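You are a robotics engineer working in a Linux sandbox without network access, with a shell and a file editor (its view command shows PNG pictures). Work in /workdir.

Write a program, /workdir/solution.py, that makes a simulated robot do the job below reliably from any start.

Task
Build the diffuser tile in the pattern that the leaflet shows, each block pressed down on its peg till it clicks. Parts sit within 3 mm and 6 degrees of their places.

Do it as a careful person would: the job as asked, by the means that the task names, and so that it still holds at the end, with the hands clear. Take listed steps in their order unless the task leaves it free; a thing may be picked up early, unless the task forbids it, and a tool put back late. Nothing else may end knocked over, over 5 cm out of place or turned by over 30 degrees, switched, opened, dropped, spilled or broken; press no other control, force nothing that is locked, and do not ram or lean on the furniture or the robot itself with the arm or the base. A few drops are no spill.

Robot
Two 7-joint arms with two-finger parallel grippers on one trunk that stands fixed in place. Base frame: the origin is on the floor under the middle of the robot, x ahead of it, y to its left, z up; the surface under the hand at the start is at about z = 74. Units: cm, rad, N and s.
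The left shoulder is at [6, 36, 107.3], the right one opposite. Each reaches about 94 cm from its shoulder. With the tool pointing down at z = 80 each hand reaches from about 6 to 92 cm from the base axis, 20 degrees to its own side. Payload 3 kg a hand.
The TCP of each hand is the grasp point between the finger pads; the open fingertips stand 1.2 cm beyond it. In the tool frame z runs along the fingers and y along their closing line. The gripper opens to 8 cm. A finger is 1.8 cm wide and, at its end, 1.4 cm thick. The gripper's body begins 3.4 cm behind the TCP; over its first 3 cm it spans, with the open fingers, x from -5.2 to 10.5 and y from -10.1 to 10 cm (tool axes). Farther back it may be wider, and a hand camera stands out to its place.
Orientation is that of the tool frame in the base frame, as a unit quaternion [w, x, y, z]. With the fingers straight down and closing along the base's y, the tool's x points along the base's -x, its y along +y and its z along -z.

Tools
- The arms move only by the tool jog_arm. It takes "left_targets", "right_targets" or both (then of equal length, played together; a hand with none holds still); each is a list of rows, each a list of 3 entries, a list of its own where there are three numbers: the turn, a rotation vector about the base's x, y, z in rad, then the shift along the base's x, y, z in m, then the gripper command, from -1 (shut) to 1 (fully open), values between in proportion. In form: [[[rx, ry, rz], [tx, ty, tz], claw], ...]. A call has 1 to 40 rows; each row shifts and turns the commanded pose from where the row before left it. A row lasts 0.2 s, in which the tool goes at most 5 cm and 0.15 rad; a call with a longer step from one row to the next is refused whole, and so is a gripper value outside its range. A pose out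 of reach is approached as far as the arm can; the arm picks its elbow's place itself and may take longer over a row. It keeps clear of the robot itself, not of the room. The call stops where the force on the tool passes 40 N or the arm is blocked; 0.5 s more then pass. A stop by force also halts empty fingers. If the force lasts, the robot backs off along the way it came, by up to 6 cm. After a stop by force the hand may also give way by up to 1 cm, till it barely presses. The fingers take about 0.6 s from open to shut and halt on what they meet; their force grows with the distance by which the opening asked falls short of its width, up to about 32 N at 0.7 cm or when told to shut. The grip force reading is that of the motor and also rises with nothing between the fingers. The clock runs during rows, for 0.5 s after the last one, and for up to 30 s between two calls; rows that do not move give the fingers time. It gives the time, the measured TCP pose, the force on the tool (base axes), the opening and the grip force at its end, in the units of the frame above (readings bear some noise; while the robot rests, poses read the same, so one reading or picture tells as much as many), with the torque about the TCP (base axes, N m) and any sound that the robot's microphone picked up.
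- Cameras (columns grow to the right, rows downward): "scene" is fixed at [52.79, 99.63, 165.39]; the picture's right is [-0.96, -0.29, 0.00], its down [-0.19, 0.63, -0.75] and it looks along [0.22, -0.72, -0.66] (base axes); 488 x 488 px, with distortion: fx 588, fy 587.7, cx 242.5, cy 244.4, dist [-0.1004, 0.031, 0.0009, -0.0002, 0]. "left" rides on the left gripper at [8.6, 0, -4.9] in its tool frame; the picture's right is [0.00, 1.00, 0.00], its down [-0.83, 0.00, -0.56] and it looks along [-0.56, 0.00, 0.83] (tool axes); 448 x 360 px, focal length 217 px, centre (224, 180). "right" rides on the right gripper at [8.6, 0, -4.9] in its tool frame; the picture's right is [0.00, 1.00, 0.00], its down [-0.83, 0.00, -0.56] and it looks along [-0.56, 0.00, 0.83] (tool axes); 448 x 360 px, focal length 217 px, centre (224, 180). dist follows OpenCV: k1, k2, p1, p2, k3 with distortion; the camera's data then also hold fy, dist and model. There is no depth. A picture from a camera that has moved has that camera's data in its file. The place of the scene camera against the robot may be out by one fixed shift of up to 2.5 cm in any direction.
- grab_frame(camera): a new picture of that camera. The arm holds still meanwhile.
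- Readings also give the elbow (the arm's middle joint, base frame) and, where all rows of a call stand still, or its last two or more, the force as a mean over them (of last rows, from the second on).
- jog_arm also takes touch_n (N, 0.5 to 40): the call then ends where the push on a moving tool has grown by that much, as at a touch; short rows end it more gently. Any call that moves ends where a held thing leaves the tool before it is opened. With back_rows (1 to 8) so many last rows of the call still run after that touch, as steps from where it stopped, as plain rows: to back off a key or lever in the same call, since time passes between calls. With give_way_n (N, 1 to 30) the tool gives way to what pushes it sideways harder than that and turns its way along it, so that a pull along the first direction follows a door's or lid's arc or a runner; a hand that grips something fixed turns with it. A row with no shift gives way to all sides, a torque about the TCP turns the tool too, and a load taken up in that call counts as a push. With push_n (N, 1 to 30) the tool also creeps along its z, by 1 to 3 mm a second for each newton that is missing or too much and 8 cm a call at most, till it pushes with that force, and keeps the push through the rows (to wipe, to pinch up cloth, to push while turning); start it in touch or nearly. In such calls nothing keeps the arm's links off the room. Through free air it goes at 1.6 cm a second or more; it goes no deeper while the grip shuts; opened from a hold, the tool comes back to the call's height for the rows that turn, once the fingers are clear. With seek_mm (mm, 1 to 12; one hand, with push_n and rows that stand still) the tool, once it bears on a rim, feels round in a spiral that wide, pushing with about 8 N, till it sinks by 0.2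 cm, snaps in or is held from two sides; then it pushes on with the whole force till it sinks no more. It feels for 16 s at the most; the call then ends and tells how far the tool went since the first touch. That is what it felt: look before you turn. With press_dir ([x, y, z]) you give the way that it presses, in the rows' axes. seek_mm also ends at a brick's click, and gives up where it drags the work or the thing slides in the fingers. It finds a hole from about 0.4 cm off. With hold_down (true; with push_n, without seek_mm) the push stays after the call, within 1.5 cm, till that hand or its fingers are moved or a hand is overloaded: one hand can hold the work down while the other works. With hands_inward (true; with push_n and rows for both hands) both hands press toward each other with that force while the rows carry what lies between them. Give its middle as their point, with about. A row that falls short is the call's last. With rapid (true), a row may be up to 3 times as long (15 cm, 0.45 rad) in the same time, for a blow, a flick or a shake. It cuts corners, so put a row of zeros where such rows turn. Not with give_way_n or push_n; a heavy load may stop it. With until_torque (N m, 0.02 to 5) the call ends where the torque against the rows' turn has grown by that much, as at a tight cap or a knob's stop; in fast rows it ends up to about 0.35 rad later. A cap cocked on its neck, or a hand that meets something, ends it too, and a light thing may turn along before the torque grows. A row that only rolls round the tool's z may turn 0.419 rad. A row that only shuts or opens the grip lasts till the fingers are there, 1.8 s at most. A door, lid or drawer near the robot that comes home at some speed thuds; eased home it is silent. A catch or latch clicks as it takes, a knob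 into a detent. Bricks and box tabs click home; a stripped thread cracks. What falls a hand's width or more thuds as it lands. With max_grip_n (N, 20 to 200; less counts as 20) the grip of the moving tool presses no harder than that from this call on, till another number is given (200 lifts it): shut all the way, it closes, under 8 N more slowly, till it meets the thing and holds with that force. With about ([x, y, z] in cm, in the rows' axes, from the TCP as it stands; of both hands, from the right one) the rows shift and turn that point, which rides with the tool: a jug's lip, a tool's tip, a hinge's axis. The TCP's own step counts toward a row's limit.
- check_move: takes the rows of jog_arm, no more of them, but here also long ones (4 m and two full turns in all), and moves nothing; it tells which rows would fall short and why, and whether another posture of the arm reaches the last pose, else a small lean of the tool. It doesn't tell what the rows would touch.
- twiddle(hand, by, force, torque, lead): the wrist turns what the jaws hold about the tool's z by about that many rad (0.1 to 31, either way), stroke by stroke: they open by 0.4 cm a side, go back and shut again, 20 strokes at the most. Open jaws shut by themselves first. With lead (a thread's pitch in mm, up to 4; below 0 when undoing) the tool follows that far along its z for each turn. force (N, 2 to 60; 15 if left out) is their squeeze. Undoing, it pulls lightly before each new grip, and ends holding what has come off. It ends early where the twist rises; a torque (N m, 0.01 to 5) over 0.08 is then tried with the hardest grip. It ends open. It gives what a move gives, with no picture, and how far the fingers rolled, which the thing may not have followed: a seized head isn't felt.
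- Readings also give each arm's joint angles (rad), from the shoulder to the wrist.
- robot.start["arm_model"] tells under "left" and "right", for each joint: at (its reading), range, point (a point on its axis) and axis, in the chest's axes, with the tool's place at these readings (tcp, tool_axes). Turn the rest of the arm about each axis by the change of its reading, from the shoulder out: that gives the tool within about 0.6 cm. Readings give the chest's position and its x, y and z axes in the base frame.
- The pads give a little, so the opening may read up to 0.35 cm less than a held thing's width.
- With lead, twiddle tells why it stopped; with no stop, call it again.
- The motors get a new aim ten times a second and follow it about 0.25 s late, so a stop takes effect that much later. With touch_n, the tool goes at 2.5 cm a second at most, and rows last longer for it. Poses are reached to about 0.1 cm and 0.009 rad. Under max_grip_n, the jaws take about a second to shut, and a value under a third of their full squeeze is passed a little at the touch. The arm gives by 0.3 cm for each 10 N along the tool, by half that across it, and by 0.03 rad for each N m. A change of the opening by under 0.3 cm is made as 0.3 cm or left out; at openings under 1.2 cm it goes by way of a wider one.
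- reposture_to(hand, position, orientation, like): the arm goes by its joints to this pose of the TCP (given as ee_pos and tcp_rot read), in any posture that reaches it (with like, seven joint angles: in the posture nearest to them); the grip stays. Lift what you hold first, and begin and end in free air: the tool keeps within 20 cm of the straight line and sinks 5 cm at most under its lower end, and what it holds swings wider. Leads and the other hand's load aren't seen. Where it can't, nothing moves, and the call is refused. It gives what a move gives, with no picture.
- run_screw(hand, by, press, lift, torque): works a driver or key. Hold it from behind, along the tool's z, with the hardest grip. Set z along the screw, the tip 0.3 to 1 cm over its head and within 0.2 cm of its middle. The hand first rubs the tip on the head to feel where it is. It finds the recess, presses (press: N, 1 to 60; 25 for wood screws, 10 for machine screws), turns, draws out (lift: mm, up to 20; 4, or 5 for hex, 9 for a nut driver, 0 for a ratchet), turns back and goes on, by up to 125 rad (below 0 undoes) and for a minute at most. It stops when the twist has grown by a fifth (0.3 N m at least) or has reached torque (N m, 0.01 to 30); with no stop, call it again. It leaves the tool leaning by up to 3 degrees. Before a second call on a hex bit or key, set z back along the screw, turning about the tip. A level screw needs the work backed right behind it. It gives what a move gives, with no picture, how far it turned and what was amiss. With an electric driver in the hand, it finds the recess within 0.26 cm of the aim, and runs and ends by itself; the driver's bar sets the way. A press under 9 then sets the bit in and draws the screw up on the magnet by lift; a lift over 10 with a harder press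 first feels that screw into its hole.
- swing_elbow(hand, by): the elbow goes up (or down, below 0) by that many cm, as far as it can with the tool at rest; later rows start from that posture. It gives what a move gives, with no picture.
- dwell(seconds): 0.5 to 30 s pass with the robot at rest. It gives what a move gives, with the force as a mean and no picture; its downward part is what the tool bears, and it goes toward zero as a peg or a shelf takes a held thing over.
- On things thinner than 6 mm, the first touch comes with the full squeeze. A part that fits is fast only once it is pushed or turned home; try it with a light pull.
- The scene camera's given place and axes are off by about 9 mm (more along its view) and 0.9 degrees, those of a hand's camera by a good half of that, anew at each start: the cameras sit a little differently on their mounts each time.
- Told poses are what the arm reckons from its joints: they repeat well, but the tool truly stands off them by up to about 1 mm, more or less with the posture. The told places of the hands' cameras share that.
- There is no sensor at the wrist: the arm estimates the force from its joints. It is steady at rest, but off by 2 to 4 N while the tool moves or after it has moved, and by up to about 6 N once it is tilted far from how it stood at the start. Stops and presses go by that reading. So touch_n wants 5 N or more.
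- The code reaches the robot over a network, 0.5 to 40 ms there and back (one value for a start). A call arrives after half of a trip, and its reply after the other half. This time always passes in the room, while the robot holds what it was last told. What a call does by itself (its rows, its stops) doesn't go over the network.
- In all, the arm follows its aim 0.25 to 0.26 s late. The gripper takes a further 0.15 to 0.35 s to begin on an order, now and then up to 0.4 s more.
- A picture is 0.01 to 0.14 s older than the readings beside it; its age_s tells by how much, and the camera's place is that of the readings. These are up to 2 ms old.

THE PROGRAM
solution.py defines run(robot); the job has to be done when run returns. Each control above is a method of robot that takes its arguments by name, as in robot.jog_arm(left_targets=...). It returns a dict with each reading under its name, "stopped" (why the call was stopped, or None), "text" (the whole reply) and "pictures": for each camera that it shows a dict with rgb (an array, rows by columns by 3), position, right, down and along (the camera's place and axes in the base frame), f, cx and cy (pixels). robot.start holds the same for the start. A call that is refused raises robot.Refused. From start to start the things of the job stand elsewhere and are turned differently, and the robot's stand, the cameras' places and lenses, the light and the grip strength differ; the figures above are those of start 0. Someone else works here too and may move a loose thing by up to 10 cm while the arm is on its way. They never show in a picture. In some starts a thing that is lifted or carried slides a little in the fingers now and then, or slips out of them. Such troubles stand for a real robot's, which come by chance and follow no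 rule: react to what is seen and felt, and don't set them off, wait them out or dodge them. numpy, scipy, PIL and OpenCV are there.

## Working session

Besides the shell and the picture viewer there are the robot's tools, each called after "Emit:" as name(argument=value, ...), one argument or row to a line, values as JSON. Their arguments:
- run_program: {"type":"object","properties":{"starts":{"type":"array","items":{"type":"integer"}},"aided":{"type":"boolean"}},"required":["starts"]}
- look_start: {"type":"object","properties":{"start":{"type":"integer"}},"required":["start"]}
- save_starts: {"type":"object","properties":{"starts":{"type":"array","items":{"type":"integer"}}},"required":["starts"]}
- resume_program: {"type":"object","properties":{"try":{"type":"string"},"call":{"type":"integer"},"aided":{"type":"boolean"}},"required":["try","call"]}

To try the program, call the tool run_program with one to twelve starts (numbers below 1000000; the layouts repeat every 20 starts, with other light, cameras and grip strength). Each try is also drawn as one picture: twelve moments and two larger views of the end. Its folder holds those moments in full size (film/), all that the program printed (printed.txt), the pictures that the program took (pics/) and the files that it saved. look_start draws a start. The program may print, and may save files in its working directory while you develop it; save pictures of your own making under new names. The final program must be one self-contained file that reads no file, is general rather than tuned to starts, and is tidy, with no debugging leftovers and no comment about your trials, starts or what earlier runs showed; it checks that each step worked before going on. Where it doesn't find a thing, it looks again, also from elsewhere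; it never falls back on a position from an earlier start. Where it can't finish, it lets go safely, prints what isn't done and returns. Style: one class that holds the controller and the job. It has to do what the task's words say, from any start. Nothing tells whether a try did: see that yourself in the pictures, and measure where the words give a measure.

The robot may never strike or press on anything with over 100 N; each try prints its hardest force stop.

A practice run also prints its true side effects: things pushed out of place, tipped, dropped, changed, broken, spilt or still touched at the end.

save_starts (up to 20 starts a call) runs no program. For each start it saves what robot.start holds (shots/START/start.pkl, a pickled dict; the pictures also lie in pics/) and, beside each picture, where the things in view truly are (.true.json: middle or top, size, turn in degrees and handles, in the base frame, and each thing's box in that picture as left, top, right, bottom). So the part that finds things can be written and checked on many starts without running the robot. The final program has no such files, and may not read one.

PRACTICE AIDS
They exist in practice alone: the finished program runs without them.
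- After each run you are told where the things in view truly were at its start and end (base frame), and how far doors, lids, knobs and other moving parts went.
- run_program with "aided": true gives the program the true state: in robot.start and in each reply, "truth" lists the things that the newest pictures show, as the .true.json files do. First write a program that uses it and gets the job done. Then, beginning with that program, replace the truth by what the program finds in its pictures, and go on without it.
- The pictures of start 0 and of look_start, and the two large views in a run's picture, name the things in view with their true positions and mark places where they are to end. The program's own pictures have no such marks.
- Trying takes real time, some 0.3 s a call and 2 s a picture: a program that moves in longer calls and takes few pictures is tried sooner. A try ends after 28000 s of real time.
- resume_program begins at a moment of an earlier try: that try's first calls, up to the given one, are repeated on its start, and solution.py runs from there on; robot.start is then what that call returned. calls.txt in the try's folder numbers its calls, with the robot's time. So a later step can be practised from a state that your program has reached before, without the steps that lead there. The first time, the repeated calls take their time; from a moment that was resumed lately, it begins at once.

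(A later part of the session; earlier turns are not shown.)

```bash
cd /workdir && cat src/40_plate.py src/45_leaflet.py
```

```text
    # ------------------------------------------------------------------ the plate

    @staticmethod
    def quadrilateral(contour):
        """The four corners of a contour that is nearly a quadrilateral, clockwise in the picture, or None."""
        hull = cv2.convexHull(contour)
        for tolerance in (0.02, 0.04, 0.06):
            corners = cv2.approxPolyDP(hull, tolerance * cv2.arcLength(hull, True), True)
            if len(corners) == 4 and abs(cv2.contourArea(corners) / max(cv2.contourArea(contour), 1) - 1) < 0.2:
                return corners[:, 0].astype(float)
        return None

    def marks(self, view):
        """The corners of every dark square with a bright dot in it."""
        found = []
        for level in (50, 75, 35, 100):
            contours, tree = cv2.findContours((view.smooth[..., 0] < level).astype(np.uint8), cv2.RETR_CCOMP,
                                              cv2.CHAIN_APPROX_NONE)
            for dot, (_, _, _, parent) in zip(contours, tree[0] if contours else ()):
                if parent >= 0 and 12 < cv2.contourArea(dot) < 2000 and 2 < cv2.contourArea(contours[parent]) / cv2.contourArea(dot) < 8:
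                    corners = self.quadrilateral(contours[parent])
                    if corners is not None and all(np.linalg.norm(corners.mean(0) - other.mean(0)) > 4 for other in found):
                        found.append(corners)
        return found

    def spot_plate(self, view):
        """Looks for the plate around each mark in the picture."""
        best, plate = 0.42, None
        scene = self.scene([view], [])
        eye = self.camera(view)[0]
        for corners in self.marks(view):
            square = self.on_level(view, corners, TABLE_Z + PLATE_THICK)
            sides = (square - np.roll(square, 1, axis=0)) @ [1, 1j, 0]
            if (self.rays(view, corners)[:, 2] > 0).any() or abs(abs(sides) / (2 * MARK_HALF) - 1).max() > 0.45:
                continue
            yaw = np.angle((sides ** 4).sum()) / 4
            trials = [(eye + (square.mean(0) - eye) * (1 - rise / (eye[2] - square[0, 2])), self.turn((yaw + turn) * UP))
                      for rise in np.arange(-2, 6, 0.4) for turn in np.arange(-8, 9) * DEG]
            spots, rotations = map(np.array, zip(*trials))
            for mark in CELLS:
                centres = spots - rotations @ self.cell_offset(mark)
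                outline = self.outline(self.plate_edges(mark, [cell for cell in CELLS if cell != mark]), 1.0)
                scores, shares = self.edge_scores(scene, outline, centres, rotations, 1)
                k = np.argmax(scores * (shares > 0.4))
                if scores[k] > best and shares[k] > 0.4:
                    best, plate = scores[k], Record(centre=centres[k], rotation=rotations[k], mark=mark)
        return plate

    def calibrate(self, hand, views, height_known=False):
        """Fits the camera's seat on the hand and the plate's pose to views of the plate from many sides."""
        plate = self.plate
        spread = np.array([0.6, 0.6, 0.6, 0.01, 0.01, 0.01, 2.0, 2.0, 1e-4 if height_known else 2.0, 0.1])

        def place(numbers, view):
            return self.camera(view, numbers[:6]), (plate.centre + numbers[6:9], self.turn(numbers[9] * UP) @ plate.rotation)

        square = self.cell_offset(plate.mark) + MARK_HALF * np.array([[1, 1, 0], [1, -1, 0], [-1, -1, 0], [-1, 1, 0]])
        sightings = []
        for view in views:
            expected = self.project(view, square @ plate.rotation.T + plate.centre)
            middles = [corners.mean(0) for corners in self.marks(view)
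                       if 0.55 < cv2.contourArea(np.float32(corners)) / cv2.contourArea(np.float32(expected)) < 1.6]
            middle = min(middles, key=lambda middle: np.linalg.norm(middle - expected.mean(0)), default=np.inf)
            if np.linalg.norm(middle - expected.mean(0)) < 45:
                sightings.append((view, middle))
        if len(sightings) < 4:
            return False

        def misses(numbers):
            parts = [numbers / spread]
            for view, middle in sightings:
                camera, (centre, rotation) = place(numbers, view)
                parts.append(self.project(view, square @ rotation.T + centre, camera).mean(0) - middle)
            return np.concatenate(parts)

        numbers = least_squares(misses, np.zeros(10), x_scale=spread, loss="soft_l1").x
        rim = self.outline(self.plate_edges(plate.mark, []), 0.5)
        numbers = self.fit_edges(views, rim, place, spread, [], (6, 4, 2), numbers)[0]
        whole = self.outline(self.plate_edges(plate.mark, [cell for cell in CELLS if cell != plate.mark]), 0.4)
        numbers, support, _ = self.fit_edges(views, whole, place, spread, [], (2, 1.5, 1.5), numbers)
        if support < 0.4:
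            return False
        self.mount[hand] = numbers[:6]
        plate.centre, plate.rotation = place(numbers, views[0])[1]
        return True

    def find_plate(self):
        """Looks for the plate from where the hands are, then from further places over the table."""
        views = [self.view_of(hand, self.robot.start["pictures"][hand]) for hand in HANDS]
        self.plate = self.spot_plate(views[0]) or self.spot_plate(views[1])
        for hand in HANDS:
            self.park(hand)
        for ahead, aside, hand in itertools.product((64, 48, 74), (8, 26, 44), HANDS):
            if self.plate is None:
                view = self.look_from(hand, (np.array([ahead, SIDE[hand] * aside, 104.0]), self.attitude(0)))
                self.plate = view and self.spot_plate(view)
        if self.plate is None:
            raise self.Trouble("the plate was not found")

    def measure_plate(self, hand):
        """Calibrates the hand's camera on the plate; looks a second time from further off if that fails."""
        for distance in (18, 24):
            views = self.circle(hand, self.plate.centre, ROUND_PLATE, distance)
            if self.calibrate(hand, views):
                self.circles[hand] = views
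                return
        self.plate = None
        raise self.Trouble(f"the plate could not be measured with the {hand} camera")

    def refine_plate(self, view):
        """Fits the plate, with the blocks on it, to this picture; tells how much of its outline lies on edges."""
        plate, held = self.plate, self.held[view.hand]
        edges = list(self.plate_edges(plate.mark, [cell for cell in self.pattern if cell not in self.seated]))
        for cell in self.seated:
            half = self.seat(cell).half
            edges += self.box_edges(half, self.cell_offset(cell) + UP * half[2])

        def place(numbers, _):
            return self.camera(view), (plate.centre + numbers[:3], self.turn(numbers[3] * UP) @ plate.rotation)

        hiding = self.solids()[:-1] + ([self.carried(held, view.tool)] if held else [])
        numbers, support, count = self.fit_edges([view], self.outline(edges, 0.3), place, np.array([0.1, 0.1, 0.003, 0.005]),
                                                 hiding, (5, 3, 2, 1.5))
        if support > 0.4 and count > 60:
            plate.centre, plate.rotation = place(numbers, view)[1]
        return support

    # ------------------------------------------------------------------ the leaflet

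    def read_plan(self, view):
        """Reads the leaflet's view from above: the kind in each cell, and the corners of the drawing."""
        for level in (90, 70, 110, 55, 130):
            dark = (view.smooth[..., 2] < level).astype(np.uint8)
            for contour in cv2.findContours(cv2.morphologyEx(dark, cv2.MORPH_OPEN, np.ones((3, 3))), cv2.RETR_LIST,
                                            cv2.CHAIN_APPROX_NONE)[0]:
                corners = self.quadrilateral(contour) if 1200 < cv2.contourArea(contour) < 30000 else None
                if corners is not None and self.inside(view, corners).all():
                    kinds = self.read_cells(view, corners)
                    if kinds is not None:
                        return Record(kinds=kinds, corners=corners, view=view)
        return None

    @staticmethod
    def read_cells(view, corners):
        """The 4 x 4 kinds in a drawing of the tile, with "mark" in the marked cell; None if it is no such drawing."""
        square = PLATE_HALF * np.float32([[-1, -1], [-1, 1], [1, 1], [1, -1]])
        homography = cv2.getPerspectiveTransform(square, np.float32(corners))

        def colours(points):
            pixels = cv2.perspectiveTransform(np.float32(points)[None], homography)
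            return np.log(cv2.remap(view.smooth, pixels, None, cv2.INTER_LINEAR, borderMode=cv2.BORDER_REPLICATE)[0] + 8)

        paper = np.median(colours(np.vstack([square, (square + np.roll(square, 1, 0)) / 2]) * 1.1), axis=0)
        ring = np.array([point for point in itertools.product((-1, 0, 1), repeat=2) if any(point)])
        kinds = np.empty((4, 4), object)
        for cell in CELLS:
            middle = (np.array(cell) - 1.5) * PITCH
            rim, dot = colours(middle + 1.2 * ring) - paper, colours(middle + 0.3 * ring) - paper
            red, green, blue = np.median(np.vstack([rim, dot]), axis=0)
            misfit = {kind: np.linalg.norm((np.array([red - green, green - blue, red]) - ink) * [1, 1, 0.6]) for kind, ink in INKS.items()}
            if np.median(dot) - np.median(rim) > 0.5 and np.median(dot) > -0.6:
                kinds[cell] = "mark"
            elif min(misfit.values()) < 0.3 and np.median(abs(rim - np.median(dot, axis=0))) < 0.15:
                kinds[cell] = min(misfit, key=misfit.get)
            else:
                return None
        return kinds if (kinds == "mark").sum() == 1 and len(set(kinds.flat)) > 3 else None

    def read_leaflet(self):
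        """Looks round from above the plate till two pictures show the same plan."""
        hand, plans = min(HANDS, key=lambda hand: np.linalg.norm(self.plate.centre - self.shoulder(hand))), []
        for yaw in (0, -35, 35, -70, 70):
            for ahead, aside in ((4, 0), (4, 9), (4, -9), (-3, 18), (-3, -18)):
                place = self.plate.centre + self.turn(yaw * DEG * UP) @ [ahead, aside, 25]
                view = self.look_from(hand, (place, self.attitude((yaw - aside / 2) * DEG, 27 * DEG)))
                plan = view and self.read_plan(view)
                if plan and self.align_plan(plan):
                    for other in plans:
                        if (other.kinds == plan.kinds).all():
                            self.pattern = {cell: plan.kinds[cell] for cell in CELLS if cell != self.plate.mark}
                            self.fixtures.append(self.leaflet_box([plan, other]))
                            return
                    plans.append(plan)
        raise self.Trouble("the leaflet could not be read")

    def align_plan(self, plan):
        """Turns the plan till its mark lies as the plate's does."""
        for _ in range(4):
            if plan.kinds[self.plate.mark] == "mark":
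                return True
            plan.kinds, plan.corners = np.rot90(plan.kinds), np.roll(plan.corners, -1, axis=0)
        return False

    def leaflet_box(self, plans):
        """The room that the leaflet takes up, from where its drawing is seen; that is in its lower right corner."""
        corners = []
        for k in range(4):
            rays = [self.rays(plan.view, plan.corners[k:k + 1])[0] for plan in plans]
            across = [np.eye(3) - np.outer(ray, ray) / (ray @ ray) for ray in rays]
            corners.append(np.linalg.solve(sum(across), sum(a @ self.camera(plan.view)[0] for a, plan in zip(across, plans))))
        normal = np.cross(corners[3] - corners[1], corners[2] - corners[0])
        size = np.sqrt(np.linalg.norm(normal) / 2)
        normal /= np.linalg.norm(normal)
        right = np.cross(UP, normal) / np.linalg.norm(np.cross(UP, normal))
        axes = np.column_stack([right, np.cross(normal, right), normal])
        return self.box(np.mean(corners, axis=0) + axes @ [-1.5 * size, 0.8 * size, 0], [2.4 * size, 1.7 * size, 1.0], axes)
```

```bash
cd /workdir && cat src/50_blocks.py; cat t18.py
```

```text
    # ------------------------------------------------------------------ finding blocks

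    def block(self, kind, centre, rotation, **more):
        """A block; its z axis runs from the end with the hole to its top."""
        return self.box(centre, np.array([WIDTH, WIDTH, LENGTH[kind]]) / 2, rotation, kind=kind, **{"moves": 0, "doubtful": False, **more})

    def block_outline(self, kind, spacing):
        return self.outline(self.box_edges(self.block(kind, UP, None).half), spacing)

    def likeness(self, view, kind):
        """For each pixel, how much its colour is that of this kind of wood, up to 255."""
        if kind not in view.maps:
            red, green, blue = np.log(view.smooth + 8).transpose(2, 0, 1)
            colour = np.stack([red - green, green - blue, red], -1)
            fit = {name: (1 + (((colour - mean) / spread) ** 2).sum(-1) / 8) ** -5 for name, (mean, spread) in COLOURS.items()}
            for name in LENGTH:
                view.maps[name] = (255 * fit[name] / (sum(fit.values()) + 0.003)).astype(np.uint8)
        return view.maps[kind]

    def scene(self, views, solids):
        """Pictures, with the solids that are known to hide things in them."""
        return Record(views=views, solids=solids, depths=[self.depth_map(view, solids) for view in views])

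    def colour_scores(self, scene, kind, points):
        """For each set of points: how much those in view have the colour of this kind."""
        total, count = np.zeros((2, len(points)))
        for view, depth in zip(scene.views, scene.depths):
            eye, axes = self.camera(view)
            pixels = self.project(view, points, (eye, axes)) + 0.5
            seen = self.inside(view, pixels)
            u, v = np.moveaxis((pixels * seen[..., None]).astype(int), -1, 0)
            seen &= (points - eye) @ axes[:, 2] < depth[v // 3, u // 3] + 0.5
            total += (self.likeness(view, kind)[v, u] * seen).sum(1) / 255
            count += seen.sum(1)
        return total / (count + 0.1 * points.shape[1])

    def block_scores(self, scene, kind, centres, rotations, blur):
        """How well a block of this kind at each of many poses explains the pictures, from 0 to 1."""
        inner = np.array(list(itertools.product((-1, 1), (-1, 1), (-1, -0.33, 0.33, 1)))) * (self.block(kind, UP, None).half - 0.4)
        colour = self.colour_scores(scene, kind, centres[:, None] + inner @ rotations.swapaxes(1, 2))
        scores = np.zeros(len(centres))
        likely = colour > 0.6 * colour.max()
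        scores[likely] = self.edge_scores(scene, self.block_outline(kind, 1.1), centres[likely], rotations[likely], blur)[0]
        return scores * colour

    def refine_block(self, scene, block, spread):
        """The block, fitted to the edges near it, with its score and the share of its outline that lies on edges."""
        def place(numbers, view):
            return self.camera(view), (block.centre + numbers[:3], self.turn(numbers[3:]) @ block.rotation)

        numbers, support, count = self.fit_edges(scene.views, self.block_outline(block.kind, 0.35), place, np.array(spread),
                                                 scene.solids, (5, 3, 2, 1.5))
        centre, rotation = place(numbers, scene.views[0])[1]
        return self.block(block.kind, centre, rotation, moves=block.moves, doubtful=block.doubtful, support=support * min(count / 40, 1),
                          score=self.block_scores(scene, block.kind, centre[None], rotation[None], 1)[0])

    def search_standing(self, scene, kind):
        """Blocks of this kind that stand on the board."""
        spots = self.plate.centre[:2] + np.mgrid[-28:22:0.5, -46:46:0.5].reshape(2, -1).T
        centres = np.column_stack([spots, np.full(len(spots), self.floor + LENGTH[kind] / 2)])
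        centres = centres[self.colour_scores(scene, kind, centres[:, None] + np.outer([0, LENGTH[kind] / 2 - 0.5], UP)) > 0.4]
        if not len(centres):
            return []
        turns = np.array([self.turn(yaw * DEG * UP) for yaw in range(0, 90, 10)])
        centres, rotations = np.repeat(centres, len(turns), 0), np.tile(turns, (len(centres), 1, 1))
        scores = self.block_scores(scene, kind, centres, rotations, 2)
        found = []
        while scores.max() > 0.12 and len(found) < 8:
            best = scores.argmax()
            found.append(self.refine_block(scene, self.block(kind, centres[best], rotations[best]), STANDING))
            scores[np.linalg.norm(centres - centres[best], axis=1) < 3] = 0
        return found

    def search_fallen(self, scene, kind, places):
        """Blocks of this kind that lie any way round, with their middle near one of the places."""
        likeness = self.colour_scores(scene, kind, places[:, None] + np.vstack([np.eye(3), -np.eye(3)]))
        places, likeness = places[likeness > 0.35], likeness[likeness > 0.35]
        free = self.gaps([self.box(place, np.zeros(3)) for place in places], scene.solids).min(1) > 1 if len(places) else []
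        if not np.any(free):
            return []
        random, count, chances = self.random, 30000, (likeness * free) ** 4
        centres = random.choice(places, count, p=chances / chances.sum()) + random.uniform(-0.5, 0.5, (count, 3))
        tilts = random.normal(0, 0.4, (count, 2)) * random.integers(2, size=(count, 1))
        angles = np.column_stack([random.uniform(0, 2 * np.pi, count), tilts + np.outer(random.random(count) < 0.7, [np.pi / 2, 0])])
        rotations = Rotation.from_euler("ZXY", angles).as_matrix()
        scores = self.block_scores(scene, kind, centres, rotations, 4)
        for keep, step, blur in ((400, 0.5, 4), (250, 0.4, 3), (150, 0.3, 3), (100, 0.25, 2), (60, 0.2, 2), (40, 0.12, 1)):
            best, tries = self.distinct(centres, rotations, scores, keep), 12000 // keep
            steps = random.normal(0, step, (len(best), tries, 6)) * (random.random((len(best), tries, 6)) < 0.6)
            steps[:, 0] = 0
            centres = (centres[best, None] + steps[..., :3]).reshape(-1, 3)
            rotations = self.turn(steps[..., 3:].reshape(-1, 3) / 3) @ np.repeat(rotations[best], tries, 0)
            scores = self.block_scores(scene, kind, centres, rotations, blur)
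            best = scores.reshape(-1, tries).argmax(1) + tries * np.arange(len(best))
            centres, rotations, scores = centres[best], rotations[best], scores[best]
        return [self.refine_block(scene, self.block(kind, centres[k], rotations[k], doubtful=True), FALLEN)
                for k in self.distinct(centres, rotations, scores, 6)]

    @staticmethod
    def distinct(centres, rotations, scores, count):
        """The best of many poses, leaving out those that are nearly the same as a better one."""
        order, chosen = np.argsort(-scores)[:3000], []
        while len(order) and len(chosen) < count:
            chosen.append(order[0])
            cosines = abs(rotations[order[0]].T @ rotations[order])
            same = (cosines[:, 2, 2] > 0.98) & (cosines[:, 0].max(1) > 0.98)
            order = order[~same | (np.linalg.norm(centres[order] - centres[order[0]], axis=1) > 0.6)]
        return np.array(chosen)

    def missing(self):
        """The kinds of which fewer blocks are known than the tile still takes."""
        return [kind for kind in LENGTH if len(self.open_cells(kind)) > sum(block.kind == kind for block in self.loose)]

    def admit(self, found, least):
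        """Adds the best of the found blocks to the known ones, as far as they are missing and have room."""
        for block in sorted(found, key=lambda block: -block.score):
            if block.score > least and block.kind in self.missing() and self.gaps([block], self.solids()).min() > -0.5:
                self.loose.append(block)

    def hole_sign(self, scene, block):
        """Above zero if the pictures show a hole in the block's lower end, below zero if they show none."""
        ring = np.array([(x, y, 0) for x, y in itertools.product((-1, 0, 1), repeat=2) if x or y])
        signs = []
        for view in scene.views:
            eye = self.camera(view)[0]
            points = block.centre + (np.vstack([0.4 * ring, 1.45 * ring]) - UP * block.half[2]) @ block.rotation.T
            pixels, sight = self.project(view, points), points - eye
            facing = sight[0] @ block.rotation[:, 2] / np.linalg.norm(sight[0])
            if facing > 0.35 and self.inside(view, pixels).all() and self.first_hit(eye, sight, self.fingers(view) + scene.solids).min() > 1:
                light = np.log(cv2.remap(view.smooth, np.float32(pixels)[None], None, cv2.INTER_LINEAR)[0, :, 0] + 6)
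                signs.append(np.clip((np.median(light[8:]) - np.median(light[:8]) - 0.12) / 0.12, -1, 1))
        return np.sum(signs) / (len(signs) + 0.5)

    def inspect(self, block):
        """Looks at a block from all round and close by, to learn how it lies and where its hole is."""
        hand = min(HANDS, key=lambda hand: np.linalg.norm(block.centre - self.shoulder(hand)))
        scene = self.scene(self.circle(hand, block.centre, ROUND_BLOCK, 15), self.solids(block))
        self.forget(block)
        seen = self.examine(scene, block) if scene.views else None
        if seen is None:
            self.mirages.append(block.centre)
            raise self.Trouble(f"a {block.kind} block is not where it seemed to be")
        self.loose.append(seen)

    def examine(self, scene, block):
        """The block that the pictures show near the given one, with its hole at the right end; None if there is none."""
        found = self.search_fallen(scene, block.kind, block.centre + np.mgrid[-3:4, -3:4, -3:4].reshape(3, -1).T)
        best = max(found + [self.refine_block(scene, block, FALLEN)], key=lambda block: block.score)
        if best.score < 0.2 or best.support < 0.4:
            return None
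        choices = []
        for axis in np.eye(3) if abs(LENGTH[block.kind] - WIDTH) < 1 else [UP]:
            fitted = self.refine_block(scene, self.block(block.kind, best.centre, best.rotation @ self.turn(np.cross(axis, UP) * np.pi / 2)), FALLEN)
            if abs(fitted.rotation[2]).max() > np.cos(3 * DEG):
                level = np.argmax(abs(fitted.rotation[2]))
                fitted.rotation = self.turn(np.cross(fitted.rotation[:, level], UP) * np.sign(fitted.rotation[2, level])) @ fitted.rotation
            for flip in (0, np.pi):
                seen = self.block(block.kind, fitted.centre, fitted.rotation @ self.turn([flip, 0, 0]), moves=block.moves)
                choices.append((fitted.support + 0.3 * self.hole_sign(scene, seen) + 0.01 * seen.rotation[2, 2], seen))
        return max(choices, key=lambda choice: choice[0])[1]

    def survey_views(self, hand):
        """Pictures of the board on this hand's side of the plate."""
        spots = ((-7, 14, -10), (-9, 28, -10), (3, 28, 0), (1, 16, 0))
        shift = np.append(self.random.uniform(-2, 2, 2), 0) * min(len(self.failures), 2)
        views = [self.look_from(hand, (self.plate.centre + shift + [ahead, SIDE[hand] * aside, 24], self.attitude(0, lean * DEG)))
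                 for ahead, aside, lean in spots]
        return [view for view in views if view]

    def survey(self):
        """Finds all the blocks that are not yet seated."""
        views = [view for hand in HANDS for view in self.survey_views(hand)]
        known = [self.refine_block(self.scene(views, self.solids(block)), block, STANDING) for block in self.loose]
        self.loose = []
        self.admit([block for block in known if block.support > 0.4], 0.22)
        for _ in range(0 if known else 2):
            scene = self.scene(views, self.solids())
            self.admit([block for kind in self.missing() for block in self.search_standing(scene, kind)], 0.22)
        if self.missing():
            hand = HANDS[len(self.failures) % 2]
            views += self.circle(hand, self.plate.centre, ROUND_PLATE, 26)
        places = self.plate.centre + np.mgrid[-26:21, -48:49, -1:14].reshape(3, -1).T
        while kinds := self.missing():
            scene, count = self.scene(views, self.solids()), len(self.loose)
            found = [block for kind in kinds for block in self.search_fallen(scene, kind, places)]
            for block in found:
                block.score *= 0.7 ** self.misled(block)
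            self.admit(found, max([0.1] + [0.8 * block.score for block in found]))
            if len(self.loose) == count:
                raise self.Trouble(f"a {kinds[0]} block was not found")
        self.board = self.board or self.find_board(self.scene(views, self.solids()))
        self.surveyed = True

    def find_board(self, scene):
        """The board, from its four edges; where one is not seen, it reaches as far as the things on it."""
        centre, rotation = self.plate.centre - UP * PLATE_THICK, self.plate.rotation
        line = self.outline([((0, -14, 0), (0, 14, 0), UP, UP)], 0.5)
        extents = []
        for quarter in range(4):
            turned = self.turn(quarter * np.pi / 2 * UP) @ rotation
            distances = max((solid.centre - centre) @ turned[:, 0] + solid.half[0] for solid in scene.solids) + np.arange(0.6, 15, 0.1)
            scores = self.edge_scores(scene, line, centre + np.outer(distances, turned[:, 0]), np.tile(turned, (len(distances), 1, 1)), 1)[0]
            extents.append(distances[np.argmax(scores > max(0.25, 0.6 * scores.max()))])
        high, low = np.append(extents[:2], 0), -np.append(extents[2:], 0)
        return self.box(centre + rotation @ (high + low) / 2, (high - low) / 2, rotation)

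    def check_block(self, view, block):
        """Sets the block's place as this picture shows it, if it is still about where it was."""
        scene = self.scene([view], self.solids(block))
        trials = [(block.centre + [dx, dy, 0], self.turn(yaw * DEG * UP) @ block.rotation)
                  for dx, dy in itertools.product(np.arange(-0.8, 0.9, 0.2), repeat=2) for yaw in range(-8, 9, 4)]
        centres, rotations = map(np.array, zip(*trials))
        best = self.block_scores(scene, block.kind, centres, rotations, 2).argmax()
        fitted = self.refine_block(scene, self.block(block.kind, centres[best], rotations[best]), (0.3, 0.3, 1e-4, 1e-4, 1e-4, 0.1))
        if fitted.support < 0.45 or fitted.score < 0.08:
            raise self.Trouble(f"a {block.kind} block is no longer where it was")
        block.centre, block.rotation = fitted.centre, fitted.rotation

    def check_others(self, view):
        """Checks that the loose blocks in plain view are still in their places."""
        for block in self.loose:
            scene, pose = self.scene([view], self.solids(block)), (block.centre[None], block.rotation[None])
            if self.edge_scores(scene, self.block_outline(block.kind, 1.1), *pose, 2)[1][0] > 0.4 and not self.misled(block):
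                if self.block_scores(scene, block.kind, *pose, 3)[0] < 0.035:
                    self.mirages.append(block.centre)
                    raise self.Trouble(f"a {block.kind} block nearby is no longer where it was")

    def misled(self, block):
        """How often a block was wrongly taken to be about where this one is."""
        return sum(np.linalg.norm(block.centre - place) < 4 for place in self.mirages)

    def check_held(self, view):
        """Sets the held block's pose in the tool's frame as the picture shows it; it may have slid between the pads."""
        held, (position, rotation) = self.held[view.hand], view.tool
        outline = self.block_outline(held.kind, 0.2)

        def fit(centre, turned, freedom):
            def place(numbers, _):
                return self.camera(view), (position + rotation @ (centre + numbers[:3]), rotation @ self.turn(numbers[3:]) @ turned)

            numbers, support, _ = self.fit_edges([view], outline, place, np.array([0.3, 0.05, 0.3, 1e-4, freedom, 1e-4]), [], (6, 4, 2.5, 2))
            return self.block(held.kind, centre + numbers[:3], self.turn(numbers[3:]) @ turned, moves=held.moves, support=support)

        dx, pitch, dz = np.mgrid[-1.2:1.25:0.1, -30:31:2, -1:1.9:0.1].reshape(3, -1)
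        turns = self.turn(np.outer(pitch * DEG, [0, 1, 0]))
        centres, rotations = turns @ held.centre + np.column_stack([dx, 0 * dx, dz]), turns @ held.rotation
        scores = self.edge_scores(self.scene([view], []), self.block_outline(held.kind, 0.8), position + centres @ rotation.T,
                                  rotation @ rotations, 1)[0]
        starts = [(held.centre, held.rotation)] + [(centres[k], rotations[k]) for k in np.argsort(-scores)[:40:8]]
        turned = max((fit(*start, 0.1) for start in starts), key=lambda block: block.support)
        straight = fit(turned.centre, held.rotation, 1e-4)
        pitch = Rotation.from_matrix(turned.rotation @ held.rotation.T).magnitude()
        best = straight if straight.support > turned.support - (0.15 if pitch < 2.5 * DEG else 0.03) else turned
        if best.support > 0.45:
            self.held[view.hand] = best
        return best.support > 0.45

import sys,glob,re,pickle,numpy as np
from types import SimpleNamespace
for d in sorted(glob.glob(sys.argv[1])):
    L=pickle.load(open(d+'/log.pkl','rb'));out=[]
    txt=open(d+'/trace.txt').read()
    for seg in txt.split('>> take ')[1:]:
        kind=re.search(r'block=<(\w+)',seg)[1];m=re.search(r'held=<\w+ \[([^\]]*)\]',seg);c=np.array(m[1].split(),float)
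        head=seg.split('>> recover')[0]
        ts=[int(x) for x in re.findall(r'#\d+ t(\d+) .* w (?:3\.[89]\d?|4\.\d+) [2-4]\d',head)]
        s=kind[0]+('' if 'cell=(' in seg.split('\n')[0] else '*')
        if 'INJECT' in head:s+='I'
        elif 'slipped' in head:s+='SLIP(%d)'%(int(re.findall(r'#\d+ t(\d+)',head)[-1])-ts[0])
        elif 'TROUBLE' in head:s+='T'
        if 'seek_mm' in head:s+='s'
        if '>> tamp' in head:s+='t'
        if 'STOP' in head and 'passed' in head:s+='F'
        out.append(s)
    print(d[-7:],' '.join(out))
```

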